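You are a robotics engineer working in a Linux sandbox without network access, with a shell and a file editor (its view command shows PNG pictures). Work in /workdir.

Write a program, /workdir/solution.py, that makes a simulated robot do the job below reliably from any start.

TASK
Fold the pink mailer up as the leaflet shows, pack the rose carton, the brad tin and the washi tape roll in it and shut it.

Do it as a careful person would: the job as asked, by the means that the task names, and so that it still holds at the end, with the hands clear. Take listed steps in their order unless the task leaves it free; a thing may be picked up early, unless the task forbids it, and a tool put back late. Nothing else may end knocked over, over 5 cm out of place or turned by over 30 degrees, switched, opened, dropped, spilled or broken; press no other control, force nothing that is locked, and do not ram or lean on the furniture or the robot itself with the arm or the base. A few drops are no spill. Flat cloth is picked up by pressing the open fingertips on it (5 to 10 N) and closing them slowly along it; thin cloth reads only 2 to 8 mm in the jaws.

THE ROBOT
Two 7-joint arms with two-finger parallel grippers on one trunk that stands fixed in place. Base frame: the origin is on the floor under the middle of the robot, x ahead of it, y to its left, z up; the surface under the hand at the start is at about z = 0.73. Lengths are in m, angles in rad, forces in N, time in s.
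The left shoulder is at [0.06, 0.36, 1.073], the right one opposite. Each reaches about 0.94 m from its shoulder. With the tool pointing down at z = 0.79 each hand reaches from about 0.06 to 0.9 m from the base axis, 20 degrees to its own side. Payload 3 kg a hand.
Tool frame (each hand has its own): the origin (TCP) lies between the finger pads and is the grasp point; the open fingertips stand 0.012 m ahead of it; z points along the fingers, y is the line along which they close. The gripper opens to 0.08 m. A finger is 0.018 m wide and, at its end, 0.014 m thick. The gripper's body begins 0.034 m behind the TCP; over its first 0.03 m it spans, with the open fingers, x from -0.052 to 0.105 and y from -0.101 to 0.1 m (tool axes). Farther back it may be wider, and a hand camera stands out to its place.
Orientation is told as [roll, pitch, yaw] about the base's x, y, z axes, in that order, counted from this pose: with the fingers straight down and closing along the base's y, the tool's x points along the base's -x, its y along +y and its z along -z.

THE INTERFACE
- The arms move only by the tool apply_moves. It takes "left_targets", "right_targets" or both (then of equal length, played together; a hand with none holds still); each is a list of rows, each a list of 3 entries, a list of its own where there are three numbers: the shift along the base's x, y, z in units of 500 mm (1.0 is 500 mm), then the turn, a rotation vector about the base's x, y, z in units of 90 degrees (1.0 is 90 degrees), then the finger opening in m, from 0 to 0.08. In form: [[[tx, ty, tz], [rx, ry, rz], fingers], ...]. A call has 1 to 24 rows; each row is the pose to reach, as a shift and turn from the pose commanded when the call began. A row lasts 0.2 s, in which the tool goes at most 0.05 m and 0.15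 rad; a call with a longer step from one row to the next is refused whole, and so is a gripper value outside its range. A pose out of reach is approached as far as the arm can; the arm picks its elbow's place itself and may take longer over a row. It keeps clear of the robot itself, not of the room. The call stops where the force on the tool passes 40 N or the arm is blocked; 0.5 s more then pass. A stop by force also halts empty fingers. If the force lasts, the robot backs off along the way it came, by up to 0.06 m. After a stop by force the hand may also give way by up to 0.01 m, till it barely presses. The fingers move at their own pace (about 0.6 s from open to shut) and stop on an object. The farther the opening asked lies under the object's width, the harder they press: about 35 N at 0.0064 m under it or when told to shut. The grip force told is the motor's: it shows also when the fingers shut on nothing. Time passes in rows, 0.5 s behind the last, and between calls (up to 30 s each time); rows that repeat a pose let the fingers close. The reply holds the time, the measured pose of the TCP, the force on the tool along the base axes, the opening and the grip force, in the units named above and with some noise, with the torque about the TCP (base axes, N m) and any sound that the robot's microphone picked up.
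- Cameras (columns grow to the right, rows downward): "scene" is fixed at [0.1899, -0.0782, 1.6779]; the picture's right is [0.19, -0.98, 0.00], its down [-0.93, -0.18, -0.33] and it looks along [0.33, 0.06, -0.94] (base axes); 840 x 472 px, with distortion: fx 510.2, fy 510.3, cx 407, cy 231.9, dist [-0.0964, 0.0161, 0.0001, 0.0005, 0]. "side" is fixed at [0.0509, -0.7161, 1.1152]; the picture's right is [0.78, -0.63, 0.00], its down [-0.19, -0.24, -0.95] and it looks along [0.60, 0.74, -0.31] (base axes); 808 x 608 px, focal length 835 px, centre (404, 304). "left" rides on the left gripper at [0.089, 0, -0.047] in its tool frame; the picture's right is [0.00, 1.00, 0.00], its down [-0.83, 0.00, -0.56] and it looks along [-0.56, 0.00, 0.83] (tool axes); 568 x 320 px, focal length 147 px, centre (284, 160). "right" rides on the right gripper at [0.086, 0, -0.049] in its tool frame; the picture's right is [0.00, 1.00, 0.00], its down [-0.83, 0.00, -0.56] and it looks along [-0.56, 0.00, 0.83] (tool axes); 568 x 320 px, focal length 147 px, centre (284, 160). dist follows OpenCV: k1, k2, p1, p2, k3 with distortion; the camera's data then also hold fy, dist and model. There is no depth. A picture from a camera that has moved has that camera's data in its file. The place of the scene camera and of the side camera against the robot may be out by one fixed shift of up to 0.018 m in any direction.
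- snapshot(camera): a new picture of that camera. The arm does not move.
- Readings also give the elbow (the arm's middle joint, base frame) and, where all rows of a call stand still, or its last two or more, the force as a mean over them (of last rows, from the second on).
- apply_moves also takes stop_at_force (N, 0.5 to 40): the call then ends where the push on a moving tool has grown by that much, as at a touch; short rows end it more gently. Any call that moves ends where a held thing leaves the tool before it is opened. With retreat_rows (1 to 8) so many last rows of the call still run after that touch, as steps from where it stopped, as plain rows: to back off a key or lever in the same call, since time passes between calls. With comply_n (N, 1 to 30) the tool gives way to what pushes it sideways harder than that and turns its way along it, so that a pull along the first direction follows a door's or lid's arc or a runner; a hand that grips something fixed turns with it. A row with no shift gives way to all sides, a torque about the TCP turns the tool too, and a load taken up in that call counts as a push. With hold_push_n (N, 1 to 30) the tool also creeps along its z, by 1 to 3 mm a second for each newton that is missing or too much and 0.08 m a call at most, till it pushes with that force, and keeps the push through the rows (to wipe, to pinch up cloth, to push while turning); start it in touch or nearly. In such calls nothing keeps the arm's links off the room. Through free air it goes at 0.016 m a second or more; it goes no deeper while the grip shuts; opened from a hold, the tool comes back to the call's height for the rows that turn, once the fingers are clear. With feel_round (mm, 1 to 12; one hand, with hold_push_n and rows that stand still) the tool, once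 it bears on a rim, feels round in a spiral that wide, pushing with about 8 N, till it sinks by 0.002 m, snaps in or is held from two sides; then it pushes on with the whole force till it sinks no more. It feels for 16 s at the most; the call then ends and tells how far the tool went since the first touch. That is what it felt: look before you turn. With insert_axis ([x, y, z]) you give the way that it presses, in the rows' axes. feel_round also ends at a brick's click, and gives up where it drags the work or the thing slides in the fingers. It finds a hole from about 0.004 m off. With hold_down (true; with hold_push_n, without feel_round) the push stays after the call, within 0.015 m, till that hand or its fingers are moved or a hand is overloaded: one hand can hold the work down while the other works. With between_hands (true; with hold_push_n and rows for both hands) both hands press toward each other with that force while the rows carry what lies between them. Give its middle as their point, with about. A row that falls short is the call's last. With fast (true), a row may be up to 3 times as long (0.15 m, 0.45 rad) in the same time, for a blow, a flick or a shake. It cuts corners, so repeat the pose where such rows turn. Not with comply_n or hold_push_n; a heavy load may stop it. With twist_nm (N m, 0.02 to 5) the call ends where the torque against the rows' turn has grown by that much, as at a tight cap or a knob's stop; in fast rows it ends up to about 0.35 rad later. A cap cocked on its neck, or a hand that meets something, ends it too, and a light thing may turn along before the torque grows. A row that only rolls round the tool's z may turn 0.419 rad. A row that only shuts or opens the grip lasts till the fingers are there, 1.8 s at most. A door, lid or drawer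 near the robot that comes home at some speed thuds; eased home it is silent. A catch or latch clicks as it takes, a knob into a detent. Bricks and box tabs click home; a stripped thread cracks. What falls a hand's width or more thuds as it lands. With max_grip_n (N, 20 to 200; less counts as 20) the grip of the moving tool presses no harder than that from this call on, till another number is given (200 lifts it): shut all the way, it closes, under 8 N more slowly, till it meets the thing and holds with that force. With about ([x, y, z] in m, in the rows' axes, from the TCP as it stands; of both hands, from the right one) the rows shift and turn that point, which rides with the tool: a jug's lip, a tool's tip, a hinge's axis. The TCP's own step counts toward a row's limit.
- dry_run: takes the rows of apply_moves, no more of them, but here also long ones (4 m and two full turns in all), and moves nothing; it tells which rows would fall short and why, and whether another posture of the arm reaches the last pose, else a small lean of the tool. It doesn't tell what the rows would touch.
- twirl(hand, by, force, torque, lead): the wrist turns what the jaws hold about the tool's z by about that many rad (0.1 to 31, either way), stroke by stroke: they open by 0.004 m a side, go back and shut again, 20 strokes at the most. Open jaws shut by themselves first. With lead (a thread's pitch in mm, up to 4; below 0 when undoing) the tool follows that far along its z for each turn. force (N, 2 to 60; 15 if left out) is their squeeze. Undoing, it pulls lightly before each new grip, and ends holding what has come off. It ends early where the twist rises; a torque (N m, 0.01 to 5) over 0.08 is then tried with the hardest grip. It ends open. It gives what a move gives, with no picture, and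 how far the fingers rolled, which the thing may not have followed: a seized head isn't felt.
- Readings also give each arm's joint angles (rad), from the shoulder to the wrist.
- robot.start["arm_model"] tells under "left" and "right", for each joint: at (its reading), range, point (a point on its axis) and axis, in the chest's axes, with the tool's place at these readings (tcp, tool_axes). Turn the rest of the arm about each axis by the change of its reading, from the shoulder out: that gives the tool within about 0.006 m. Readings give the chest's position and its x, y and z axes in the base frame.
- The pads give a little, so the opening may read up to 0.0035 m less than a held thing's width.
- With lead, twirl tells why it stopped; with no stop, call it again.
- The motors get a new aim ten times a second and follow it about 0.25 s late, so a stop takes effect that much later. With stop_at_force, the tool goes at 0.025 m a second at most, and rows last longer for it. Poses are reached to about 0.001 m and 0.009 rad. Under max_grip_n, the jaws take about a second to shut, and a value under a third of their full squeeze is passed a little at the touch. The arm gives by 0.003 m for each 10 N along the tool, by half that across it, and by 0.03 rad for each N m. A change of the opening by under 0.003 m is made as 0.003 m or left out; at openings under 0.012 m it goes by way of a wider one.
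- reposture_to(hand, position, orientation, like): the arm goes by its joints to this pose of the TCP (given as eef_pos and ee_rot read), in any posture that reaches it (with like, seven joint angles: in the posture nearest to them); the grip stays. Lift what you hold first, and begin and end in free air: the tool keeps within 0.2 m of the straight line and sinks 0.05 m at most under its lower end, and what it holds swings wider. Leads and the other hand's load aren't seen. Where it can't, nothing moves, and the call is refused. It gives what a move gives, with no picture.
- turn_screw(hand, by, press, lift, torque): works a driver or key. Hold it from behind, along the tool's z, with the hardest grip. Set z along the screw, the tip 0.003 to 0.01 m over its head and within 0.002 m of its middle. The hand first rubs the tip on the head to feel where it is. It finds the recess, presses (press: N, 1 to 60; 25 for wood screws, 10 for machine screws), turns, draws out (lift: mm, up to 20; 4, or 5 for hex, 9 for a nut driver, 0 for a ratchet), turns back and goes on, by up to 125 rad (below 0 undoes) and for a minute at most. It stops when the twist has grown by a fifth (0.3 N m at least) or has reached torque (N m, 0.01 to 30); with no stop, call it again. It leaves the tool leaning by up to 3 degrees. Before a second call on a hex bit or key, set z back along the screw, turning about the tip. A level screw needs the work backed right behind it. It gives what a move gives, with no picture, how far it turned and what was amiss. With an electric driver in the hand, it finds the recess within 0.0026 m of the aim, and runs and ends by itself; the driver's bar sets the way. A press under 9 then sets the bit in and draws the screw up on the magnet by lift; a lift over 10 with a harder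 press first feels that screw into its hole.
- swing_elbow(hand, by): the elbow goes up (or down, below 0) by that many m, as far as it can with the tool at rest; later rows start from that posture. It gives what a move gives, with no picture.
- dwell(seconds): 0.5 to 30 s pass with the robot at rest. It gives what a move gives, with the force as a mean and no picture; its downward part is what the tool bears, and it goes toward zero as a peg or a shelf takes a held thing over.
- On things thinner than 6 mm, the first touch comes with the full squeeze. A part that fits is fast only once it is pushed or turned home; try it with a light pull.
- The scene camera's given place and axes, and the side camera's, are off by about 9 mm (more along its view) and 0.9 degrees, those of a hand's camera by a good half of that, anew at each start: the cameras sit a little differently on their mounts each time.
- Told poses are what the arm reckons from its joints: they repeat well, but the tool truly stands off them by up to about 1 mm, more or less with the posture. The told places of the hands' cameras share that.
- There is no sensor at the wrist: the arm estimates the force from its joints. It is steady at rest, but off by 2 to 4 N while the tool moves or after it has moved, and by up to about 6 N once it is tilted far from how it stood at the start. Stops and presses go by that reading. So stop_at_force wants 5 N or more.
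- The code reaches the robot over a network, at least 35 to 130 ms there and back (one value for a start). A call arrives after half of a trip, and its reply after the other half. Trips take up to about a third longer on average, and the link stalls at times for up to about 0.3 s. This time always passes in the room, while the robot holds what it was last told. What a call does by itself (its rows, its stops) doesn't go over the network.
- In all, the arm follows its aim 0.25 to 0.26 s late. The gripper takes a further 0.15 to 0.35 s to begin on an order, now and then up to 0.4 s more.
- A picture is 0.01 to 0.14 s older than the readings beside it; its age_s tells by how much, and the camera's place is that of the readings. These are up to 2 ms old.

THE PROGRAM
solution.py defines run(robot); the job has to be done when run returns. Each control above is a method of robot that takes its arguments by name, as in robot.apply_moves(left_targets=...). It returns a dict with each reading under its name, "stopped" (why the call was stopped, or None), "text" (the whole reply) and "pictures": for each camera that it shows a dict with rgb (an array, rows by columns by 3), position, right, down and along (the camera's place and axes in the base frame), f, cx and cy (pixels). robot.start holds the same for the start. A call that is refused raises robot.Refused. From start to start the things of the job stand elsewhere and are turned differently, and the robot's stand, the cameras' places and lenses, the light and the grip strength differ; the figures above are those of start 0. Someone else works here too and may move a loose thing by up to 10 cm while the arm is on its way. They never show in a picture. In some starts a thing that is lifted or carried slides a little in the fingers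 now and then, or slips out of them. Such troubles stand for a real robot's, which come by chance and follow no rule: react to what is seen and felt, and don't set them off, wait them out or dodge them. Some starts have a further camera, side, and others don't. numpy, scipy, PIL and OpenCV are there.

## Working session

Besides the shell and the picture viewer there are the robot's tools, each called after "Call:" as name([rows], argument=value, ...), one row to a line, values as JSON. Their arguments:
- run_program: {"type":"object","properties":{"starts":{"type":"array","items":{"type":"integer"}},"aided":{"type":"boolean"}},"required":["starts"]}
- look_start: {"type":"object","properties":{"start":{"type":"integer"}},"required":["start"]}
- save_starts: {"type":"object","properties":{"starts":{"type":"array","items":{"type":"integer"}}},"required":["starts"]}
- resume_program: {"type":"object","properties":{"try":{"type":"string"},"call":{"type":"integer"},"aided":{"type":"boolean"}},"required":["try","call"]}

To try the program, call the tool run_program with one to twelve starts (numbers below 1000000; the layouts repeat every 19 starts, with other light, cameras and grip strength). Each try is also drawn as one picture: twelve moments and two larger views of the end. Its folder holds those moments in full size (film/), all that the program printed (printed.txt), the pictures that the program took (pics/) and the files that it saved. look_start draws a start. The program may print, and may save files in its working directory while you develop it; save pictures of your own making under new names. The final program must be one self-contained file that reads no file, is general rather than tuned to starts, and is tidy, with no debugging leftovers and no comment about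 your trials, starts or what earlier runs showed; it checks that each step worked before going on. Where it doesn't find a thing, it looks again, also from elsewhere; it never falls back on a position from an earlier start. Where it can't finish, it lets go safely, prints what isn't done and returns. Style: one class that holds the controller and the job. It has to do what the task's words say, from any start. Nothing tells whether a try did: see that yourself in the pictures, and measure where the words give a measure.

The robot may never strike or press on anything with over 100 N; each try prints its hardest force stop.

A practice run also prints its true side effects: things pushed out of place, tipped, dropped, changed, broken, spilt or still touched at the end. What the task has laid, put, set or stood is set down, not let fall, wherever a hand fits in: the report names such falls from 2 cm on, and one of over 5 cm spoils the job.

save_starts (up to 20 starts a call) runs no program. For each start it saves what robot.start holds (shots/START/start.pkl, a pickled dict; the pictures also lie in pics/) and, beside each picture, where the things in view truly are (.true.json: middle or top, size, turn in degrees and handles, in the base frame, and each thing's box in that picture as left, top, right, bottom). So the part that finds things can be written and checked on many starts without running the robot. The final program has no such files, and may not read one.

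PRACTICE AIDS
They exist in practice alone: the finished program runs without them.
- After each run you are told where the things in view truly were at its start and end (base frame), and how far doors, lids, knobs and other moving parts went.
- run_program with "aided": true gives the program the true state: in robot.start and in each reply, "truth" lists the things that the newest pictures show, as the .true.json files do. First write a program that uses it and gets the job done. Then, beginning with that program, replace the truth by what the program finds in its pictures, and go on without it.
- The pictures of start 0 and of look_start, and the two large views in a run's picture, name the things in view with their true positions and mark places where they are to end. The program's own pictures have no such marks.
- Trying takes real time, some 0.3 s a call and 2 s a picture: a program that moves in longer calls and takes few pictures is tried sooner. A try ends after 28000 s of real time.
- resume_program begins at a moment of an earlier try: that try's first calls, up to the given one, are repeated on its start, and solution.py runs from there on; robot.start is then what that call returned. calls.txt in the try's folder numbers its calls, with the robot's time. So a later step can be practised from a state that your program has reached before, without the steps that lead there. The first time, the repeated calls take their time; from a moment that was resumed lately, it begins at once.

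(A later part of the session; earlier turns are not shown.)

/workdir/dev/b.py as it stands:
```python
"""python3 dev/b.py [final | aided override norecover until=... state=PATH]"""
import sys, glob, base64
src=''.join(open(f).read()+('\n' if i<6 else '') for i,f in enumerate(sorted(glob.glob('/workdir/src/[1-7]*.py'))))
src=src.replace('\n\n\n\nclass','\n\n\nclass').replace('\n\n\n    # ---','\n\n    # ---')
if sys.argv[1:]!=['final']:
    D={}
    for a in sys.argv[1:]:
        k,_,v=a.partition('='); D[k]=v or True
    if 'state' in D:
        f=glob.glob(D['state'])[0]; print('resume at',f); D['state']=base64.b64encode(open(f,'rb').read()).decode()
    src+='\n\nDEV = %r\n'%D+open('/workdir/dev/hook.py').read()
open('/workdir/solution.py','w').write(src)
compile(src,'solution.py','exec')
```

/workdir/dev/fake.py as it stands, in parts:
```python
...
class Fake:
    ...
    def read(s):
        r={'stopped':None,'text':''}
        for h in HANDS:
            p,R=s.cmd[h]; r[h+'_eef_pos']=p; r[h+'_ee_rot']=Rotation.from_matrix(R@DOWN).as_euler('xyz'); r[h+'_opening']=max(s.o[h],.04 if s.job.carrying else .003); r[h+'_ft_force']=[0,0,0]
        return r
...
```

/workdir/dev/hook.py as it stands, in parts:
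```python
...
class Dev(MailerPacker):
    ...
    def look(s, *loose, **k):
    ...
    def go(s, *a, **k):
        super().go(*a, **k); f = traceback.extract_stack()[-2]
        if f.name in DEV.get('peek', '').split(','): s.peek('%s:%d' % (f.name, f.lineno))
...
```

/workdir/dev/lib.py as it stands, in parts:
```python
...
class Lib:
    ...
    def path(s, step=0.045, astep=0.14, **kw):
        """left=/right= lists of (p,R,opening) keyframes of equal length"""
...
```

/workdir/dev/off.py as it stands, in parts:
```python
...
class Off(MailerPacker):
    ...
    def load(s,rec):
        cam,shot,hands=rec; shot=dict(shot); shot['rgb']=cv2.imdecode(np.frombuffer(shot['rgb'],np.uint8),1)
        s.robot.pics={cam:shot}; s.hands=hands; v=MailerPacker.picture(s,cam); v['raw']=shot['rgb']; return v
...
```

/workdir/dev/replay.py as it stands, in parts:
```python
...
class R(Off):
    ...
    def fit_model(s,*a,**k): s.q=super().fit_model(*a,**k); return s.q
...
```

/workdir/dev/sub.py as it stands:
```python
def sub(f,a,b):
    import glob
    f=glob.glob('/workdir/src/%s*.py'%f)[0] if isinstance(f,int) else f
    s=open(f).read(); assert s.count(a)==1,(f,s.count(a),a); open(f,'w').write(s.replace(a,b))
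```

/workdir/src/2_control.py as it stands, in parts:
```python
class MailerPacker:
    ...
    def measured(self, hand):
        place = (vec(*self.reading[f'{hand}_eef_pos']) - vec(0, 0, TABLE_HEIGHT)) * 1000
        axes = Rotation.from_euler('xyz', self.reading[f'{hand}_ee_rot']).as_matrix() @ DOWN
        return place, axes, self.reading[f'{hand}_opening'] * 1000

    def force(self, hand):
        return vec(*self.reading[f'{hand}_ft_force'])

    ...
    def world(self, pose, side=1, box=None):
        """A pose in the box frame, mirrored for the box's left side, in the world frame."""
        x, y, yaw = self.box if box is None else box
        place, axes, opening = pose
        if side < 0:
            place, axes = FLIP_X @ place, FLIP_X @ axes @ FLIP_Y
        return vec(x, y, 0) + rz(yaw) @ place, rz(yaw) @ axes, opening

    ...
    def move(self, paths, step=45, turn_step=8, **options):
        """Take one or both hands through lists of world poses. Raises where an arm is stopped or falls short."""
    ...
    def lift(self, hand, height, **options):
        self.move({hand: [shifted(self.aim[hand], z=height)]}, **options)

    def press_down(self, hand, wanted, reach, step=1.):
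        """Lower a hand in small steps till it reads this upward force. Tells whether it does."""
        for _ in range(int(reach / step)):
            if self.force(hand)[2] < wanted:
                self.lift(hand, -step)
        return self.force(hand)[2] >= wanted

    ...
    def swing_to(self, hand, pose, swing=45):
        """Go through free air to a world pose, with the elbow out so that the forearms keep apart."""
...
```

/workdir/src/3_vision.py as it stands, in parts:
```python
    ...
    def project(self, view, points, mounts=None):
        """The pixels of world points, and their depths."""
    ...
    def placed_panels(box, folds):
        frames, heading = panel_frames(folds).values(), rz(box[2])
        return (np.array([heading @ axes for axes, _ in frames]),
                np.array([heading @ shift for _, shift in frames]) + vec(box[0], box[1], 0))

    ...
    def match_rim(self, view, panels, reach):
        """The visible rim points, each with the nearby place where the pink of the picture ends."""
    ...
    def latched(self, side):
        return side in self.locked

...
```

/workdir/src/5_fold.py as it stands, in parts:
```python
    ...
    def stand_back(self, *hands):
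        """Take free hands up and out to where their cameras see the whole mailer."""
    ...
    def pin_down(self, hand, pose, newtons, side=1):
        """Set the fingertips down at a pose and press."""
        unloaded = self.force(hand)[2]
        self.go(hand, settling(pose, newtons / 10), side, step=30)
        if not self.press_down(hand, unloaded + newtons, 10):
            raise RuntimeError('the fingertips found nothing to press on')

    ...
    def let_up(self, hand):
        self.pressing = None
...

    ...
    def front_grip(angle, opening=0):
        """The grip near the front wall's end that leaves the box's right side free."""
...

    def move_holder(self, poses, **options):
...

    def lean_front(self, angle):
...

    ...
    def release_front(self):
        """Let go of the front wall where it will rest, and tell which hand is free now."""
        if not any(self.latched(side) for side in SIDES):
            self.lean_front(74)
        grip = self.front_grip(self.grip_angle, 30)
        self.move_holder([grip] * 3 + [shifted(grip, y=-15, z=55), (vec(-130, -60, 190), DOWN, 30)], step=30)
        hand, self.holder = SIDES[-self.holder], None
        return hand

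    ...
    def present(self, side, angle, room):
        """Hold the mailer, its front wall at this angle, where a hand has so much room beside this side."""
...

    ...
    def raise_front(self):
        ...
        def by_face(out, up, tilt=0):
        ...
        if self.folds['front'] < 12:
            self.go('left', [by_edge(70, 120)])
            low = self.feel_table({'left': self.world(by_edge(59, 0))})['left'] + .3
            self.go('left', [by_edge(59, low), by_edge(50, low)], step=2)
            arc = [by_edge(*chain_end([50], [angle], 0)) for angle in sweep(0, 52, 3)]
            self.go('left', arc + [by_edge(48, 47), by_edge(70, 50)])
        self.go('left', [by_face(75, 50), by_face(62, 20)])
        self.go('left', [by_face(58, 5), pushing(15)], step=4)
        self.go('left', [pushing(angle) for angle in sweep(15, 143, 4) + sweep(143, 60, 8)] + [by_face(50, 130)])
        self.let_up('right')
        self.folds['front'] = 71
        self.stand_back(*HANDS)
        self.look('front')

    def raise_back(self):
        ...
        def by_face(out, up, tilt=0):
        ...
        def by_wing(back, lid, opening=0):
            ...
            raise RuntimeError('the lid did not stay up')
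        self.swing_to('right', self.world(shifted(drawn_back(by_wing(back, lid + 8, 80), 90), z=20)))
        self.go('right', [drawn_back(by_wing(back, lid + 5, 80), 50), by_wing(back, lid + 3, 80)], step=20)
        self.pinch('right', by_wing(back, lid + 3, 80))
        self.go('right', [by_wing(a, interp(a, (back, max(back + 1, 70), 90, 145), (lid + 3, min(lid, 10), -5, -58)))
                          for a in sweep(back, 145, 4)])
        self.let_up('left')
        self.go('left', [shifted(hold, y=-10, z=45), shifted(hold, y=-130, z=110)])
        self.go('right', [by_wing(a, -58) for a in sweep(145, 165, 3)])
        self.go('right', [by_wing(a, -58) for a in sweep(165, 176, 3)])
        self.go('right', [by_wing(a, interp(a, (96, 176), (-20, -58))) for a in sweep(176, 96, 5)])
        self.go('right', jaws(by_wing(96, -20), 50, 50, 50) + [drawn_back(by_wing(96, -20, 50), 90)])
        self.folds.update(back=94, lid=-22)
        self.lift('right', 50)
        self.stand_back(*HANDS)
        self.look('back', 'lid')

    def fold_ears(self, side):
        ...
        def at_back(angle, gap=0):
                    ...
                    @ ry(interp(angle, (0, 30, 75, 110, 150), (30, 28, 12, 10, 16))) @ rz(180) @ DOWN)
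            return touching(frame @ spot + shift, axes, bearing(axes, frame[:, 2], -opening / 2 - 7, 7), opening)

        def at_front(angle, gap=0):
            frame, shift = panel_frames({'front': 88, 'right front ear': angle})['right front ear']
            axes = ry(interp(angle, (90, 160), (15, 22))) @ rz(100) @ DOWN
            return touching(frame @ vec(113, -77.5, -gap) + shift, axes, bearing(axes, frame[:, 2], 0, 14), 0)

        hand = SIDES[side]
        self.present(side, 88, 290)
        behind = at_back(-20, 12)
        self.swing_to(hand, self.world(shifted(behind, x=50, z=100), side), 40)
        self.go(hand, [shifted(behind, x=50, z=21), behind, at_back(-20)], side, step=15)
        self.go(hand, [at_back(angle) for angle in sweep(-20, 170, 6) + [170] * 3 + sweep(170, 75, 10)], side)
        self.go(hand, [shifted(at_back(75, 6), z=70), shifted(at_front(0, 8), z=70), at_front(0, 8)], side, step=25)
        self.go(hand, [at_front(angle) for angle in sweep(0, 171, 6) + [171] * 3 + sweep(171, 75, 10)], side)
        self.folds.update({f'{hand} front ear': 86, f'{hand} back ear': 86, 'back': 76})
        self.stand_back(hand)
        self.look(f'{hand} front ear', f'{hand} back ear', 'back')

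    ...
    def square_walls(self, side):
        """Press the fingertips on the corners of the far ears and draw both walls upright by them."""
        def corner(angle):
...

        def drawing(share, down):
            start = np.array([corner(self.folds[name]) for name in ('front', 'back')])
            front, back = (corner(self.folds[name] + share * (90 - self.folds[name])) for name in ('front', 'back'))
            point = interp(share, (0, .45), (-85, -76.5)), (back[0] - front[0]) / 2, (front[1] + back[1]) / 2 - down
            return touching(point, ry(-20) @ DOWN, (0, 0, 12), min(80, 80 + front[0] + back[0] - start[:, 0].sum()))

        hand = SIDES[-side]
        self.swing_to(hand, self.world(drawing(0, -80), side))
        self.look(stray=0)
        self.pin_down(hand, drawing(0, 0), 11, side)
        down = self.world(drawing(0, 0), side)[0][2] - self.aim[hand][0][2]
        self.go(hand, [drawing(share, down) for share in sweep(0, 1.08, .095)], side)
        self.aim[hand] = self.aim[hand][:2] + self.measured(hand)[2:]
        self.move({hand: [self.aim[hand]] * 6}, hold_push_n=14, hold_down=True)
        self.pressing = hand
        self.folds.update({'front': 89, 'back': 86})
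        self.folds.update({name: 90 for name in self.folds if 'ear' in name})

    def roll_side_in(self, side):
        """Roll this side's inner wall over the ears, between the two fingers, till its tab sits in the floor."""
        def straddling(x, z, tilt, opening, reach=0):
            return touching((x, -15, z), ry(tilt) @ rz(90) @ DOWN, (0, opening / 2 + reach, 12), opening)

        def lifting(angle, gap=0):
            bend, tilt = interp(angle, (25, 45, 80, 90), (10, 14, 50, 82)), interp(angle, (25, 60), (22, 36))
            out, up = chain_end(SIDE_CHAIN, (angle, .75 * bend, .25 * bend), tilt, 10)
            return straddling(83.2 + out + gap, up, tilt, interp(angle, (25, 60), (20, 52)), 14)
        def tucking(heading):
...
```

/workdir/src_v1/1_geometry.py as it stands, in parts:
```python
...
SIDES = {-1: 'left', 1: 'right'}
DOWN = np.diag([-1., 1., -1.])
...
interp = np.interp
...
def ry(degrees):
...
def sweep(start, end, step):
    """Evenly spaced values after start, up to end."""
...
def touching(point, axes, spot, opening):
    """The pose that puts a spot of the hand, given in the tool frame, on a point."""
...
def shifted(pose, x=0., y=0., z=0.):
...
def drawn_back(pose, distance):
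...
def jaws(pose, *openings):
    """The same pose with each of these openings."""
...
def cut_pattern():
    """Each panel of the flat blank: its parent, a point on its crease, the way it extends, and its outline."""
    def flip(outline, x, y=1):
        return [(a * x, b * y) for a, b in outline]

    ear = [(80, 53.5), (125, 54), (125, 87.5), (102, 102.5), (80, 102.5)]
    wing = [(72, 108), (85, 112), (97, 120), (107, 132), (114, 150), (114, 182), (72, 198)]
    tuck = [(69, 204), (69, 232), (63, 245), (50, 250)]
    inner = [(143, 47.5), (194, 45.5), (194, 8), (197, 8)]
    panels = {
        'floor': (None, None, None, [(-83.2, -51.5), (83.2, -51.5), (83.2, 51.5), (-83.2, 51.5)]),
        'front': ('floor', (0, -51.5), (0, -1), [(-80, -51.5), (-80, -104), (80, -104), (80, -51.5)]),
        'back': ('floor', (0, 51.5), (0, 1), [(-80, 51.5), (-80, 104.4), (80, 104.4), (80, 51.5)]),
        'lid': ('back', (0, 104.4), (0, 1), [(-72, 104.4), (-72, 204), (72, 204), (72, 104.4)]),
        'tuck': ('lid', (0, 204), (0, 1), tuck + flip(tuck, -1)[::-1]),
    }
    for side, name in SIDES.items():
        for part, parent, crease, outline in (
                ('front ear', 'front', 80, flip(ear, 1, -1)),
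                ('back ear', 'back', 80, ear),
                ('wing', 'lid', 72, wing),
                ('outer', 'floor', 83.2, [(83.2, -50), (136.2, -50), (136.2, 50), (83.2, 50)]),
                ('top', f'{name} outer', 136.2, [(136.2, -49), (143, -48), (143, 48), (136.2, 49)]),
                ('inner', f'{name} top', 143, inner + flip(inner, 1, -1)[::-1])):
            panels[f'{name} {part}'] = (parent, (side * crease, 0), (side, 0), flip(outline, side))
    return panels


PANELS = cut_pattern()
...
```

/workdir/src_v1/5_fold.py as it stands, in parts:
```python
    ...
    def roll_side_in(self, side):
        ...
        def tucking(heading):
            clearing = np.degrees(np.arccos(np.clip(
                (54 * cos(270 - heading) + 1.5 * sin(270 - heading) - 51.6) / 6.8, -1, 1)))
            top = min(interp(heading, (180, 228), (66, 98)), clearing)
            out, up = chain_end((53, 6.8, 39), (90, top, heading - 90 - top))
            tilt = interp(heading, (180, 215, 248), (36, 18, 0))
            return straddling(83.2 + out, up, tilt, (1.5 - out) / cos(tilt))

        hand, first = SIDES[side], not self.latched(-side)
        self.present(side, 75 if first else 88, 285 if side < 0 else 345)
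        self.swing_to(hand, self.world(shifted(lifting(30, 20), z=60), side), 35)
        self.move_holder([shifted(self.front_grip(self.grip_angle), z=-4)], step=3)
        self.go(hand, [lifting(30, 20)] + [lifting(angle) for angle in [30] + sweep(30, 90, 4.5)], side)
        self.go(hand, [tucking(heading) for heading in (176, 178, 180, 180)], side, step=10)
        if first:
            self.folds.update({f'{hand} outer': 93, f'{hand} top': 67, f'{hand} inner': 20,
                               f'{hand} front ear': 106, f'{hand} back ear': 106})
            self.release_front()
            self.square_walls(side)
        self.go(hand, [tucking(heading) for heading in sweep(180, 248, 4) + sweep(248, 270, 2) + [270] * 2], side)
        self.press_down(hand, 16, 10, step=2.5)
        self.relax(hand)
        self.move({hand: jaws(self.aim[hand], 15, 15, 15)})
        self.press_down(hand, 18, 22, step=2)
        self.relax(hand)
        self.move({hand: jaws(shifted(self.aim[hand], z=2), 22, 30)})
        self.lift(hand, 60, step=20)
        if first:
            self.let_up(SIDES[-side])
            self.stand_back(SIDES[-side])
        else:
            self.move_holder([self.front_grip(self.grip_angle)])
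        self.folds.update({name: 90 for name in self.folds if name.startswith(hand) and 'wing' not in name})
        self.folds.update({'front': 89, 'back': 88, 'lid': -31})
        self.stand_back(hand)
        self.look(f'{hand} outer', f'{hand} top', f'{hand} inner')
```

```bash
cd /workdir
python3 - <<'E'
import sys; sys.path.insert(0,'dev')
from sub import sub
sub(5,"sweep(15, 143, 4) + sweep(143, 60, 8)] + [by_face(50, 130)])","sweep(15, 153, 4) + [153] * 3 + sweep(153, 60, 8)] + [by_face(50, 130)])")
sub(5,"self.folds['front'] = 71\n","self.folds.update({'front': 77, 'left front ear': -10, 'right front ear': -10})\n")
sub(5,'''        self.go('right', [by_wing(a, -58) for a in sweep(145, 165, 3)])
        self.go('right', [by_wing(a, -58) for a in sweep(165, 176, 3)])
        self.go('right', [by_wing(a, interp(a, (96, 176), (-20, -58))) for a in sweep(176, 96, 5)])
        self.go('right', jaws(by_wing(96, -20), 50, 50, 50) + [drawn_back(by_wing(96, -20, 50), 90)])
        self.folds.update(back=94, lid=-22)
''','''        self.go('right', [by_wing(a, -58) for a in sweep(145, 164, 3) + [164] * 3])
        self.go('right', [by_wing(a, interp(a, (82, 164), (-20, -58))) for a in sweep(164, 82, 5)])
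        self.go('right', jaws(by_wing(82, -20), 50, 50, 50) + [drawn_back(by_wing(82, -20, 50), 90)])
        self.folds.update({'back': 79, 'lid': -22, 'left back ear': -14, 'right back ear': -14})
''')
sub(5,"""        self.go(hand, [shifted(at_back(75, 6), z=70), shifted(at_front(0, 8), z=70), at_front(0, 8)], side, step=25)
        self.go(hand, [at_front(angle) for angle in sweep(0, 171, 6)""","""        self.go(hand, [shifted(at_back(75, 6), z=70), shifted(at_front(-20, 6), z=70), at_front(-20, 6)], side, step=25)
        self.go(hand, [at_front(angle) for angle in sweep(-20, 171, 6)""")
sub(5,"self.lean_front(74)","self.lean_front(80)")
s=open('src/5_fold.py').read()
a=s.index("        def drawing(share, down):"); b=s.index("    def roll_side_in")
s=s[:a]+'''        def drawing(share, down):
            front, back = (corner(interp(share, (0, .65), (min(self.folds[name], 84), 90))) for name in ('front', 'back'))
            point = -81, (back[0] - front[0]) / 2, (front[1] + back[1]) / 2 - down
            return touching(point, ry(-20) @ DOWN, (0, 0, 12), min(80, front[0] + back[0] - 7) - max(0, share - .65) * 50)

        hand = SIDES[-side]
        self.swing_to(hand, self.world(drawing(0, -80), side))
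        self.look('front', 'back', stray=0)
        self.pin_down(hand, drawing(0, 0), 16, side)
        down = self.world(drawing(0, 0), side)[0][2] - self.aim[hand][0][2]
        self.go(hand, [drawing(share, down) for share in sweep(0, 1, .07)], side)
        self.aim[hand] = self.aim[hand][:2] + self.measured(hand)[2:]
        self.move({hand: [self.aim[hand]] * 6}, hold_push_n=14, hold_down=True)
        self.pressing = hand

'''+s[b:]
a=s.index("        hand = SIDES[side]\n        self.present(side, 88, 285 if side < 0 else 345)\n        self.swing_to(hand, self.world(shifted(lifting")
s=s[:a]+'''        hand, first = SIDES[side], not self.latched(-side)
        self.present(side, 88, 285 if side < 0 else 345)
        self.swing_to(hand, self.world(shifted(lifting(30, 20), z=60), side), 35)
        self.move_holder([shifted(self.front_grip(self.grip_angle), z=-4)], step=3)
        self.go(hand, [lifting(30, 20)] + [lifting(angle) for angle in [30] + sweep(30, 90, 4.5)], side)
        self.go(hand, [tucking(heading) for heading in (176, 178, 180, 180)], side, step=10)
        if first:
            self.folds.update({f'{hand} outer': 91, f'{hand} top': 68, f'{hand} inner': 20,
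                               f'{hand} front ear': 95, f'{hand} back ear': 95})
            self.release_front()
            self.square_walls(side)
        unloaded, self.clicked = self.force(hand)[2], False
        self.go(hand, [tucking(heading) for heading in sweep(180, 248, 4) + sweep(248, 270, 2) + [270] * 2], side)
        self.press_down(hand, unloaded + 14, 16, step=2)
        if not self.clicked:
            self.press_down(hand, unloaded + 24, 6, step=1.5)
        self.move({hand: jaws(self.aim[hand], 13, 13)})
        self.lift(hand, 1)
        self.press_down(hand, unloaded + 14, 10, step=1.5)
        self.lift(hand, 6, step=3)
        self.move({hand: jaws(self.aim[hand], 22, 30)})
        self.lift(hand, 60, step=20)
        if first:
            self.let_up(SIDES[-side])
            self.stand_back(SIDES[-side])
        else:
            self.move_holder([self.front_grip(self.grip_angle)])
        if not self.clicked:
            raise RuntimeError('the tab did not click home')
        self.locked.add(side)
        self.folds.update({name: 90 for name in self.folds if name.startswith(hand) and 'wing' not in name})
        self.folds.update({'front': 89, 'back': 88})
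        self.stand_back(hand)
        self.look('lid')
'''
open('src/5_fold.py','w').write(s)
E
grep -n "def square_walls" -A22 src/5_fold.py | head -40; ls runs/055_start5/state*
```

```text
278:    def square_walls(self, side):
279-        """Press the fingertips on the corners of the far ears and draw both walls upright by them."""
280-        def corner(angle):
281-            return 51.5 + 51 * cos(angle) - 22 * sin(angle), CARD / 2 + 51 * sin(angle) + 22 * cos(angle)
282-
283-        def drawing(share, down):
284-            front, back = (corner(interp(share, (0, .65), (min(self.folds[name], 84), 90))) for name in ('front', 'back'))
285-            point = -81, (back[0] - front[0]) / 2, (front[1] + back[1]) / 2 - down
286-            return touching(point, ry(-20) @ DOWN, (0, 0, 12), min(80, front[0] + back[0] - 7) - max(0, share - .65) * 50)
287-
288-        hand = SIDES[-side]
289-        self.swing_to(hand, self.world(drawing(0, -80), side))
290-        self.look('front', 'back', stray=0)
291-        self.pin_down(hand, drawing(0, 0), 16, side)
292-        down = self.world(drawing(0, 0), side)[0][2] - self.aim[hand][0][2]
293-        self.go(hand, [drawing(share, down) for share in sweep(0, 1, .07)], side)
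294-        self.aim[hand] = self.aim[hand][:2] + self.measured(hand)[2:]
295-        self.move({hand: [self.aim[hand]] * 6}, hold_push_n=14, hold_down=True)
296-        self.pressing = hand
297-
298-    def roll_side_in(self, side):
299-        """Roll this side's inner wall over the ears, between the two fingers, till its tab sits in the floor."""
300-        def straddling(x, z, tilt, opening, reach=0):
runs/055_start5/state_0065_raise_the_back_wall.pkl
runs/055_start5/state_0113_fold_the_right_ears_in.pkl
runs/055_start5/state_0139_fold_the_left_ears_in.pkl
runs/055_start5/state_0169_raise_the_left_wall.pkl
runs/055_start5/state_0190_raise_the_right_wall.pkl
runs/055_start5/state_0222_roll_the_right_wall_in.pkl
runs/055_start5/state_0266_roll_the_left_wall_in.pkl
runs/055_start5/state_0310_pack_the_rose_carton.pkl
```

```bash
cd /workdir && cat dev/replay.py dev/off.py; python3 dev/b.py final; python3 dev/replay.py '0[56]*/look_*.pkl' 2>&1 | cut -c1-190 | tail -70
```

```text
"""python3 dev/replay.py GLOB... [draw]  -> rerun look() on saved pictures"""
exec(open('/workdir/dev/off.py').read())
def short(n): return ''.join(w[0].upper() for w in n.split()[:-1]) + n.split()[-1][:3]
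class R(Off):
    def picture(s,c): return s.views[c]
    def fit_model(s,*a,**k): s.q=super().fit_model(*a,**k); return s.q
files=sorted(f for a in sys.argv[1:] if '*' in a or a.endswith('pkl') for f in glob.glob('/workdir/runs/'+a)); ims=[]; E=[]
for f in files:
    d=pickle.load(open(f,'rb')); j=R(); j.mounts=d['mounts']; j.views={r[0]:j.load(r) for r in d['shots']}
    j.box,j.folds=d['before'][0].copy(),dict(d['before'][1]); t=d['truth']; t0=time.time()
    for k,v in d.get('extra',{}).items(): setattr(j,k,v)
    try: j.look(*d['loose'],**d['kw']); ok=''
    except RuntimeError: ok='FAILED'
    if t and t['box'] is not None:
        e=j.box-t['box']; E.append(e); bad={n:j.folds[n]-v for n,v in t['folds'].items() if abs(j.folds[n]-v)>4}
        if 'quiet' not in sys.argv or ok or np.abs(e).max()>2.5 or any(abs(x)>7 for x in bad.values()):
            print(f[14:17],f[-8:-4],'%-13s'%d['caller'],'q %.2f'%j.q,ok,e,' '.join('%s %.0f%+.0f'%(short(n),t['folds'][n],x) for n,x in bad.items()))
    else: print(f[14:17],f[-8:-4],'%-13s'%d['caller'],'q %.2f'%j.q,ok,j.box,' '.join('%s %.0f'%(short(n),j.folds[n]) for n in d['loose']))
    if 'truth' in sys.argv: j.box=t['box']; j.folds.update(t['folds'])
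    if 'draw' in sys.argv:
        row=[]
        for v in j.views.values():
            im=draw(j,v,3); c=np.clip(j.project(v,vec(*j.box[:2],40))[0]*3,(400,300),(568*3-400,320*3-300)).astype(int); im=im[c[1]-300:c[1]+300,c[0]-400:c[0]+400].copy()
            cv2.putText(im,f[-8:-4]+' '+d['caller'],(5,20),0,.7,(0,255,255),2); row.append(im)
        ims.append(np.hstack(row[:2]))
if E: print('n',len(E),'rms',np.sqrt(np.mean(np.square(E),0)).round(2).tolist(),'mean',np.mean(E,0).round(2).tolist())
if ims: cv2.imwrite('/workdir/v/a.png',np.vstack(ims))
"""offline helpers: load the program's code, replay saved pictures"""
import sys, glob, pickle, json, time, numpy as np
SRC=''.join(open(f).read() for f in sorted(glob.glob('/workdir/src/[1-7]*.py')))
exec(compile(SRC,'SOL','exec'))
np.set_printoptions(precision=1,suppress=True,linewidth=220)
ST=pickle.load(open('/workdir/shots/0/start.pkl','rb'))
class Stub:
    class Refused(Exception): pass
    def __init__(s,start=ST): s.start=start
    def snapshot(s,camera): return {'pictures':{camera:s.pics[camera]}}
class Off(MailerPacker):
    def __init__(s,start=ST): super().__init__(Stub(start)); s.hands=None
    def measured(s,h): return s.hands[h] if getattr(s,'hands',None) else super().measured(h)
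    def load(s,rec):
        cam,shot,hands=rec; shot=dict(shot); shot['rgb']=cv2.imdecode(np.frombuffer(shot['rgb'],np.uint8),1)
        s.robot.pics={cam:shot}; s.hands=hands; v=MailerPacker.picture(s,cam); v['raw']=shot['rgb']; return v
def draw(j,view,scale=2,box=None,folds=None,reach=3):
    im=cv2.resize(np.clip(view.get('raw',view['rgb']),0,255).astype(np.uint8)[...,::-1],None,fx=scale,fy=scale,interpolation=cv2.INTER_CUBIC)
    m=cv2.resize(view['open'],None,fx=scale,fy=scale)<.5; im[m]=(im[m]*.6+[60,30,0]).astype(np.uint8)
    P=j.placed_panels(j.box if box is None else box,j.folds if folds is None else folds); rim=j.match_rim(view,P,reach)
    if rim:
        for p,f,ok,w in zip(rim['pixel'],rim['found'],rim['matched'],rim['weight']):
            good=ok and np.linalg.norm(p-f)<1.2
            cv2.circle(im,tuple((((p+.5)*scale-.5)*4).astype(int)),4,(0,160,0) if good else (0,0,255) if not ok else (255,0,0),-1,cv2.LINE_AA,2)
    return im
051 0040 turn_blank    q 0.14 FAILED [  11.   47. -129.] 
051 0047 turn_blank    q 0.88  [-1.8  0.5 -0.2] 
051 0063 turn_blank    q 0.12 FAILED [   5.   38. -117.] 
051 0070 turn_blank    q 0.87  [-1.4  0.7 -0.2] 
051 0085 turn_blank    q 0.16 FAILED [  -4.   29. -108.] 
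054 0024 turn_blank    q 0.90  [-0.7  0.4 -0.1] 
054 0033 turn_blank    q 0.86  [-1.2  0.2 -0.2] 
054 0040 raise_front   q 0.74  [-1.4  1.  -0.6] 
054 0065 raise_front   q 0.89  [-1.   0.2 -0.6] 
054 0072 raise_back    q 0.86  [-1.7 -1.  -0.4] 
055 0072 raise_back    q 0.86  [-1.5 -1.1 -0.4] 
055 0086 watch_lid     q 0.88  [-0.9 -0.9 -0.8] fro 68-4
055 0095 watch_lid     q 0.83  [-1.3 -1.1 -0.9] fro 68-4 lid 18+10
055 0113 raise_back    q 0.86  [-1.1 -0.7 -0.4] bac 69+4 lid -24-5 LBear -6+6 RBear -6+6
055 0118 hold_front    q 0.79  [ 0.8  0.8 -0.2] LBear -6+6
055 0125 carry         q 0.71  [-1.2  0.   0.5] LBear -6+6
055 0139 fold_ears     q 0.69  [-1.1  0.7  0.3] LBear -6+6 RBear 65-5
055 0148 hold_front    q 0.79  [-1.7  1.6  0. ] RBear 65-4
055 0155 carry         q 0.74  [-2.9  1.2 -0.4] RBear 65-4
055 0169 fold_ears     q 0.76  [-2.7  2.1 -0.4] 
055 0174 carry         q 0.73  [-1.8  1.4 -0.1] 
055 0190 raise_side    q 0.73  [-2.7  1.6 -0.3] Lout 40+6 Ltop 1-10
055 0199 hold_front    q 0.77  [-0.3  0.4  0.1] 
055 0206 carry         q 0.73  [-1.3 -1.1 -0.1] 
055 0222 raise_side    q 0.75  [-0.8 -1.6  0. ] Rout 41+7 Rtop 1-10
055 0226 carry         q 0.67  [-0.9 -1.6 -0. ] 
055 0238 square_walls  q 0.67  [1.1 0.2 0.1] RFear 102+4 RBear 100+7
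055 0266 roll_side_in  q 0.86  [-0.7  1.5 -0.2] LBear 74+16 Rinn 107-17
055 0271 hold_front    q 0.75  [-0.1  2.7 -0.1] RFear 89-7
055 0278 carry         q 0.70  [-0.8  3.  -0.3] LFear 80+9 Rout 90-5 Rtop 70+4
055 0303 roll_side_in  q 0.66  [-1.   3.6 -0. ] Lout 89-8 Rout 86-5 Rtop 64+7 Rinn 81+25
055 0307 carry         q 0.70  [-0.5  2.9  0. ] Lout 89-4 Rout 86-5
055 0329 pack          q 0.73  [ 0.9 -0.3 -0.3] Rinn 63+18
056 0226 carry         q 0.62  [-0.3 -3.3  0.2] 
056 0238 square_walls  q 0.68  [ 1.  -0.1  0.1] RFear 100+4 RBear 99+7
056 0266 roll_side_in  q 0.85  [-0.2  0.8  0.2] LFear 69+20 LBear 71+19 Rtop 70+6 Rinn 108-18
056 0271 hold_front    q 0.79  [0.9 1.8 0.2] 
056 0278 carry         q 0.67  [-0.3  2.6 -0.5] lid -30-4 Rout 90-4
056 0307 roll_side_in  q 0.80  [-0.2  2.6 -0. ] LFear 68+21 Rtop 63+7 Rinn 81+27
056 0311 carry         q 0.49 FAILED [1. 0. 0.] fro 81-6
056 0323 square_walls  q 0.53  [ 0.1  2.7 -0.1] LFear 73+33 LBear 62+44 Lout 14+75 Ltop -0+61 Linn -0+15 RFear 70+19 RBear 70+19 Rtop 52+10 Rinn 61+21
056 0352 roll_side_in  q 0.84  [-0.4  1.  -0.4] LFear 68+21 LBear 62+28 Ltop -0-8 Linn -0+6 RFear 70+20 RBear 69+21 Rout 50+26 Rtop 54-6
056 0357 hold_front    q 0.83  [-0.6  1.5 -0.4] 
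056 0364 carry         q 0.79  [-0.8  2.3 -0. ] RFear 76-10 RBear 75-5 Rtop 43+9 Rinn 64-6
056 0376 square_walls  q 0.70  [0.3 2.  0.1] LFear 80+25 LBear 62+44 Lout 14+77 Ltop -0+67 Linn -0+20
056 0404 roll_side_in  q 0.77  [0.4 0.6 0.2] LFear 68+21 LBear 62+28 Ltop -0+11 Linn -0-6 RFear 76+14 RBear 75+15 Rtop 55-11 Rinn 56+8
057 0072 raise_back    q 0.85  [-1.6 -1.1 -0.4] 
058 0072 raise_back    q 0.86  [-1.8 -0.9 -0.4] 
058 0097 watch_lid     q 0.89  [-1.  -1.2 -0.6] fro 68-5
058 0118 watch_lid     q 0.83  [-1.1 -1.3 -1. ] fro 68-5
058 0160 raise_back    q 0.84  [-1.1 -0.3 -0.4] LBear -19+19 RBear -19+19
058 0165 hold_front    q 0.79  [ 0.4  1.  -0.3] 
058 0172 carry         q 0.79  [ 0.5  0.9 -0.4] 
058 0217 fold_ears     q 0.73  [ 0.   1.3 -0.2] lid -23-5
059 0165 hold_front    q 0.81  [-0.2  1.  -0.2] 
059 0172 carry         q 0.80  [-0.1  0.3 -0.2] 
059 0213 fold_ears     q 0.75  [-0.6 -0.  -0.1] RBear 87-11
059 0222 hold_front    q 0.79  [0.2 1.3 0.1] 
059 0229 carry         q 0.79  [-2.1  1.1 -0.9] 
059 0270 fold_ears     q 0.80  [-1.7  1.5 -0.8] LBear 86-5
060 0222 hold_front    q 0.81  [-0.3  1.9 -0.2] 
060 0229 carry         q 0.79  [-2.5  0.6 -0.8] 
060 0243 fold_ears     q 0.78  [-2.5  1.6 -0.6] 
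060 0248 carry         q 0.80  [-2.2  1.1 -0.2] 
060 0264 raise_side    q 0.82  [-2.1  1.  -0.2] 
060 0273 hold_front    q 0.78  [-0.5 -0.7  0.5] Lout 41+6 Ltop 1-9
060 0280 carry         q 0.76  [-0.7 -1.9 -0.4] 
060 0296 raise_side    q 0.81  [-0.6 -2.2 -0.1] 
060 0300 carry         q 0.81  [-0.7 -2.1 -0.1] 
n 71 rms [1.96, 8.09, 24.32] mean [-0.62, 2.12, -5.2]
```

```bash
cd /workdir && cat > dev/bias.py <<'E'
exec(open('/workdir/dev/off.py').read())
from scipy.optimize import least_squares
files=sorted(f for a in sys.argv[1:] for f in glob.glob('/workdir/runs/'+a)); M=[]
j=Off()
for f in files:
    d=pickle.load(open(f,'rb')); t=d['truth']
    if not t or t['box'] is None or t['tilt']: continue
    j.mounts=d['mounts']; j.box=t['box']; j.folds={**d['after'][1],**t['folds']}
    for r in d['shots']:
        if r[0]=='scene': continue
        v=j.load(r); P=j.placed_panels(j.box,j.folds); rim=j.match_rim(v,P,3)
        if rim is None: continue
        n=j.rim['panel'][rim['index']]; pts=np.einsum('nij,nj->ni',P[0][n],rim['local'])+P[1][n]; k=rim['matched']&(rim['weight']==1)
        M.append((dict(camera=v['camera'],place=v['place'],axes=v['axes'],focal=v['focal'],middle=v['middle'],lens=None),pts[k],rim['found'][k],rim['normal'][k],n[k],rim['index'][k],d.get('caller','find')))
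def res(x,bias=True):
    m={'left':x[:6],'right':x[6:12]}
    return [((f-j.project(v,p,m)[0])*nn).sum(1)-(x[12] if bias else 0) for v,p,f,nn,*_ in M]
x0=np.r_[j.mounts['left'],j.mounts['right'],0]; print('start',x0, np.mean(np.concatenate(res(x0))), np.std(np.concatenate(res(x0))))
for b in (False,True):
    r=least_squares(lambda x:np.concatenate(res(x,b)),x0,loss='cauchy',f_scale=.5); print(b,r.x.round(2).tolist(),r.cost,len(r.fun))
R=res(r.x); idx=np.concatenate([m[5] for m in M]); dep=np.concatenate([j.project(m[0],m[1],{'left':r.x[:6],'right':r.x[6:12]})[1] for m in M]); R=np.concatenate(R)*dep/147
names=list(PANELS)
for n,name in enumerate(names):
    ii=np.flatnonzero(j.rim['panel']==n); out=[]
    for nrm in np.unique(j.rim['normal'][ii].round(2),axis=0):
        sel=np.isin(idx,ii[np.all(j.rim['normal'][ii].round(2)==nrm,1)])
        if sel.sum()>25: out.append('(%.1f,%.1f) n%d %+.1f'%(*nrm[:2],sel.sum(),np.median(R[sel])))
    print(name,'|'.join(out))
E
python3 dev/bias.py '054*/look*' '055*/look*' '058*/look*' '059*/look*' '060*/look*'
```

```text
start [ 1.4 -0.9 -4.3 -0.5 -0.   0.3 -3.8 -1.3  4.  -0.   0.1  0.   0. ] 0.08068845098260022 1.2027657009999029
False [1.45, -1.83, -4.6, -0.36, -0.2, 0.61, -3.87, -3.13, 3.54, 0.19, 0.11, 0.05, 0.0] 2243.2444860416126 17374
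True [1.42, -2.08, -5.0, -0.3, -0.19, 0.59, -3.72, -3.24, 3.22, 0.22, 0.11, 0.08, 0.16] 2221.337173018408 17374
floor (-1.0,0.0) n148 -0.3|(0.0,-1.0) n557 -0.1|(0.0,1.0) n199 -0.9|(1.0,0.0) n142 -0.2
front (-1.0,0.0) n215 -0.5|(0.0,-1.0) n1056 -0.1|(0.0,1.0) n394 -0.4|(1.0,0.0) n198 -0.7
back (-1.0,-0.0) n212 -0.6|(-0.0,-1.0) n165 -1.0|(-0.0,1.0) n57 -0.3|(1.0,-0.0) n262 -0.6
lid (-1.0,-0.0) n150 +2.5|(-0.0,-1.0) n72 -0.1|(-0.0,1.0) n43 +1.6|(1.0,-0.0) n124 +2.2
tuck (-1.0,0.0) n169 -1.8|(-0.9,0.4) n72 -2.7|(-0.4,0.9) n78 -1.2|(0.0,1.0) n625 +0.3|(0.4,0.9) n90 -0.0|(0.9,0.4) n79 -0.2|(1.0,0.0) n177 -0.4
left front ear (-1.0,0.0) n136 +1.9|(-0.6,-0.8) n115 -0.7|(-0.0,1.0) n111 -0.5|(0.0,-1.0) n89 -1.0|(1.0,0.0) n195 -0.6
left back ear (-1.0,-0.0) n210 +0.9|(-0.6,0.8) n195 -0.8|(-0.0,-1.0) n147 -0.7|(-0.0,1.0) n203 -1.0|(1.0,-0.0) n140 -0.6
left wing (-1.0,-0.0) n424 +0.8|(-0.9,-0.4) n263 +0.3|(-0.8,-0.6) n265 -0.6|(-0.6,-0.8) n189 +0.2|(-0.4,0.9) n454 -0.0|(-0.3,-1.0) n131 +0.7
left outer (-1.0,-0.0) n58 +0.3|(-0.0,-1.0) n205 +2.5|(-0.0,1.0) n293 +1.7|(1.0,-0.0) n102 -0.5
left top (-0.1,-1.0) n80 +1.1|(-0.1,1.0) n110 +1.0|(1.0,-0.0) n36 +0.3
left inner (-1.0,0.0) n832 +0.2|(-0.0,-1.0) n417 +0.4|(-0.0,1.0) n577 +0.2
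right front ear (-1.0,-0.0) n229 -0.7|(-0.0,-1.0) n104 -0.9|(0.0,1.0) n106 -0.2|(0.6,-0.8) n131 -0.5|(1.0,-0.0) n142 +1.5
right back ear (-1.0,0.0) n188 -0.8|(0.0,1.0) n209 -0.9|(0.0,-1.0) n87 -0.7|(0.6,0.8) n220 -0.5|(1.0,0.0) n212 +1.8
right wing (0.3,-1.0) n126 +0.5|(0.4,0.9) n421 +0.1|(0.6,-0.8) n189 +0.1|(0.8,-0.6) n272 -0.5|(0.9,-0.4) n261 +0.5|(1.0,0.0) n398 +1.4
right outer (-1.0,0.0) n135 -0.2|(0.0,-1.0) n172 +2.5|(0.0,1.0) n343 +1.3|(1.0,0.0) n95 -0.5
right top (0.1,-1.0) n70 +0.9|(0.1,1.0) n92 +0.5|(1.0,0.0) n54 +0.3
right inner (-1.0,-0.0) n71 -0.2|(0.0,-1.0) n364 +1.1|(0.0,1.0) n474 +0.4|(1.0,-0.0) n840 +0.3
```

```bash
cd /workdir && python3 - <<'E'
import sys; sys.path.insert(0,'dev')
from sub import sub
sub(1,"ear = [(80, 53.5), (125, 54), (125, 87.5), (102, 102.5), (80, 102.5)]","ear = [(80, 54), (126.3, 54.5), (126.3, 86), (102, 101.8), (80, 101.8)]")
sub(1,"(114, 150), (114, 182)","(115, 150), (115, 181.5)")
sub(1,"inner = [(143, 47.5), (194, 45.5),","inner = [(143, 48), (194, 46),")
sub(1,"[(83.2, -50), (136.2, -50), (136.2, 50), (83.2, 50)]","[(83.2, -52), (136.2, -52), (136.2, 52), (83.2, 52)]")
sub(1,"[(136.2, -49), (143, -48), (143, 48), (136.2, 49)]","[(136.2, -50), (143, -49), (143, 49), (136.2, 50)]")
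sub(1,"tuck = [(69, 204), (69, 232), (63, 245), (50, 250)]","tuck = [(68, 204), (68, 232), (62, 244), (50, 250)]")
s=open('dev/replay.py').read()
s=s.replace("files=sorted(","""CAL={}
def recal(f):
    import os
    g=glob.glob(os.path.dirname(f)+'/find_*.pkl') or glob.glob('/workdir/runs/*_start%s/find_*.pkl'%os.path.dirname(f).split('start')[1]); g=sorted(g)[-1]
    if g not in CAL:
        d=pickle.load(open(g,'rb')); j=Off(); V=[j.load(r) for r in d['shots'][-9:]]; j.box=d['box']
        q=j.fit_model(V,{},tuple(j.mounts),(12,8,8,5,3,2,2)); CAL[g]=j.mounts; print('recal',g[14:17],'q %.2f'%q,j.box-d['truth']['box'] if d['truth'] else '',[v.round(1).tolist() for v in j.mounts.values()][:2])
    return CAL[g]
files=sorted(""").replace("j.mounts=d['mounts'];","j.mounts=recal(f) if 'recal' in sys.argv else d['mounts'];")
open('dev/replay.py','w').write(s)
E
python3 dev/bias.py '054*/look*' '055*/look*' '058*/look*' '059*/look*' '060*/look*'; python3 dev/replay.py '054*/look*' '055*/look*' '058*/look*' '059*/look*' '060*/look*' recal | cut -c1-150
```

```text
start [ 1.4 -0.9 -4.3 -0.5 -0.   0.3 -3.8 -1.3  4.  -0.   0.1  0.   0. ] -0.0023374535834496404 1.1305209265291483
False [1.52, -1.72, -4.84, -0.38, -0.19, 0.62, -4.11, -2.98, 3.42, 0.16, 0.08, 0.07, 0.0] 2005.832798384328 17829
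True [1.51, -1.87, -5.07, -0.34, -0.19, 0.62, -4.05, -3.06, 3.24, 0.18, 0.08, 0.09, 0.09] 1995.389322648557 17829
floor (-1.0,0.0) n146 -0.4|(0.0,-1.0) n541 -0.2|(0.0,1.0) n196 -0.7|(1.0,0.0) n139 -0.3
front (-1.0,0.0) n206 -0.5|(0.0,-1.0) n1056 -0.1|(0.0,1.0) n394 -0.4|(1.0,0.0) n191 -0.8
back (-1.0,-0.0) n222 -0.4|(-0.0,-1.0) n165 -0.8|(-0.0,1.0) n57 -0.2|(1.0,-0.0) n255 -0.5
lid (-1.0,-0.0) n152 +2.6|(-0.0,-1.0) n72 +0.1|(-0.0,1.0) n50 +1.6|(1.0,-0.0) n129 +2.1
tuck (-1.0,0.0) n182 -0.9|(-0.9,0.5) n77 -1.6|(-0.5,0.9) n82 -0.8|(0.0,1.0) n625 +0.4|(0.5,0.9) n90 +0.4|(0.9,0.5) n79 +0.5|(1.0,0.0) n184 +0.5
left front ear (-1.0,0.0) n136 +1.1|(-0.6,-0.8) n111 -0.1|(-0.0,1.0) n110 -0.2|(0.0,-1.0) n89 -0.4|(1.0,0.0) n192 -0.5
left back ear (-1.0,-0.0) n209 +0.1|(-0.6,0.8) n193 -0.2|(-0.0,-1.0) n141 -0.3|(-0.0,1.0) n214 -0.2|(1.0,-0.0) n137 -0.4
left wing (-1.0,-0.0) n423 +0.4|(-0.9,-0.4) n263 +0.1|(-0.8,-0.6) n265 -0.5|(-0.6,-0.8) n190 +0.3|(-0.4,0.9) n503 +0.1|(-0.3,-1.0) n137 +0.7
left outer (-1.0,-0.0) n90 +0.4|(-0.0,-1.0) n298 +0.9|(-0.0,1.0) n287 +0.2|(1.0,-0.0) n109 -0.6
left top (-0.1,-1.0) n89 +0.5|(-0.1,1.0) n111 +0.2|(1.0,-0.0) n37 +0.4
left inner (-1.0,0.0) n830 +0.3|(-0.0,-1.0) n425 +0.1|(-0.0,1.0) n577 +0.0
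right front ear (-1.0,-0.0) n227 -0.7|(-0.0,-1.0) n104 -0.2|(0.0,1.0) n106 -0.1|(0.6,-0.8) n130 +0.0|(1.0,-0.0) n150 +0.5
right back ear (-1.0,0.0) n183 -0.6|(0.0,1.0) n211 -0.2|(0.0,-1.0) n84 -0.4|(0.6,0.8) n214 +0.1|(1.0,0.0) n214 +0.9
right wing (0.3,-1.0) n126 +0.5|(0.4,0.9) n468 +0.3|(0.6,-0.8) n189 +0.1|(0.8,-0.6) n272 -0.5|(0.9,-0.4) n260 +0.2|(1.0,0.0) n391 +0.8
right outer (-1.0,0.0) n138 -0.3|(0.0,-1.0) n369 +0.8|(0.0,1.0) n358 +0.2|(1.0,0.0) n107 -0.6
right top (0.1,-1.0) n79 +0.1|(0.1,1.0) n92 +0.1|(1.0,0.0) n54 +0.5
right inner (-1.0,-0.0) n71 -0.1|(0.0,-1.0) n357 +0.6|(0.0,1.0) n469 +0.2|(1.0,-0.0) n842 +0.4
recal 054 q 0.96 [-1.   1.  -0.3] [[1.6, -0.7, -4.4, -0.5, -0.0, 0.3], [-4.1, -1.0, 3.9, -0.0, -0.0, 0.0]]
054 0024 turn_blank    q 0.95  [-0.8  0.4 -0.1] 
054 0033 turn_blank    q 0.93  [-1.4  0.  -0.3] 
054 0040 raise_front   q 0.86  [-1.1  0.9 -0.6] 
054 0065 raise_front   q 0.94  [-0.9  0.3 -0.4] 
054 0072 raise_back    q 0.90  [-1.8 -1.  -0.4] 
055 0072 raise_back    q 0.90  [-1.7 -1.1 -0.4] 
055 0086 watch_lid     q 0.91  [-0.6 -1.  -0.7] 
055 0095 watch_lid     q 0.86  [-1.  -1.3 -0.8] lid 18+10
055 0113 raise_back    q 0.89  [-1.1 -0.2 -0.4] LBear -6+5 RBear -6+5
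055 0118 hold_front    q 0.85  [ 0.4  0.9 -0.3] LBear -6+5
055 0125 carry         q 0.77  [0.1 0.6 0.1] LBear -6+5
055 0139 fold_ears     q 0.82  [0.  0.9 0.1] LBear -6+5
055 0148 hold_front    q 0.83  [-1.4  1.6  0. ] RBear 65-5
055 0155 carry         q 0.81  [-1.5  1.4 -0. ] RBear 65-4
055 0169 fold_ears     q 0.84  [-1.3  2.3 -0. ] 
055 0174 carry         q 0.81  [-0.4  1.5  0.3] 
055 0190 raise_side    q 0.75  [-1.4  1.8  0.1] Lout 40+5 Ltop 1-8
055 0199 hold_front    q 0.86  [-0.5  0.2  0.2] 
055 0206 carry         q 0.82  [-1.2 -1.1 -0.1] 
055 0222 raise_side    q 0.68  [-0.6 -1.8 -0. ] Rout 41+6 Rtop 1-8
055 0226 carry         q 0.74  [-0.7 -1.7  0.1] 
055 0238 square_walls  q 0.75  [ 1.2 -0.   0.2] RFear 102+4 RBear 100+6
055 0266 roll_side_in  q 0.90  [-0.5  1.5 -0.2] LBear 74+16 Rtop 70+5 Rinn 107-17
055 0271 hold_front    q 0.86  [-0.4  2.5 -0.3] RFear 89-7
055 0278 carry         q 0.76  [-1.1  3.5 -0.3] LFear 80+9 Rout 90-4
055 0303 roll_side_in  q 0.68  [-1.   4.1 -0. ] Rtop 64+6 Rinn 81+25
055 0307 carry         q 0.69  [-0.4  3.3  0. ] 
055 0329 pack          q 0.76  [ 0.9  0.1 -0.3] Rinn 63+18
058 0072 raise_back    q 0.90  [-1.8 -0.9 -0.4] 
058 0097 watch_lid     q 0.88  [-0.8 -1.3 -0.7] 
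058 0118 watch_lid     q 0.84  [-1.2 -1.7 -0.8] fro 68-4 lid 18+11
058 0160 raise_back    q 0.85  [-1.1  0.1 -0.4] LBear -19+19 RBear -19+19
058 0165 hold_front    q 0.83  [-1.1  0.9 -0.3] 
058 0172 carry         q 0.84  [-0.3  1.3 -0.1] 
058 0217 fold_ears     q 0.85  [-0.   1.5 -0.1] lid -23-5
059 0165 hold_front    q 0.84  [-1.5  1.  -0.2] 
059 0172 carry         q 0.83  [ 0.2  1.  -0.2] 
059 0213 fold_ears     q 0.86  [-0.   0.7 -0.3] LBear -19-5 RBear 87-6
059 0222 hold_front    q 0.84  [-0.5  1.1 -0.2] 
059 0229 carry         q 0.83  [-0.6  1.7 -0.5] 
059 0270 fold_ears     q 0.86  [-0.3  1.9 -0.4] 
060 0222 hold_front    q 0.85  [-0.7  1.7 -0.3] 
060 0229 carry         q 0.81  [-1.1  0.9 -0.4] 
060 0243 fold_ears     q 0.85  [-1.2  2.  -0.2] LBear 83+4
060 0248 carry         q 0.85  [-0.8  1.6  0.2] 
060 0264 raise_side    q 0.81  [-0.7  1.5  0.2] 
060 0273 hold_front    q 0.85  [-0.5 -0.5  0.5] Lout 41+5 Ltop 1-8
060 0280 carry         q 0.77  [-0.6 -1.  -0.3] 
060 0296 raise_side    q 0.82  [-0.6 -2.6 -0.1] 
060 0300 carry         q 0.76  [-0.5 -2.3 -0. ] 
n 50 rms [0.95, 1.59, 0.34] mean [-0.72, 0.55, -0.19]
```

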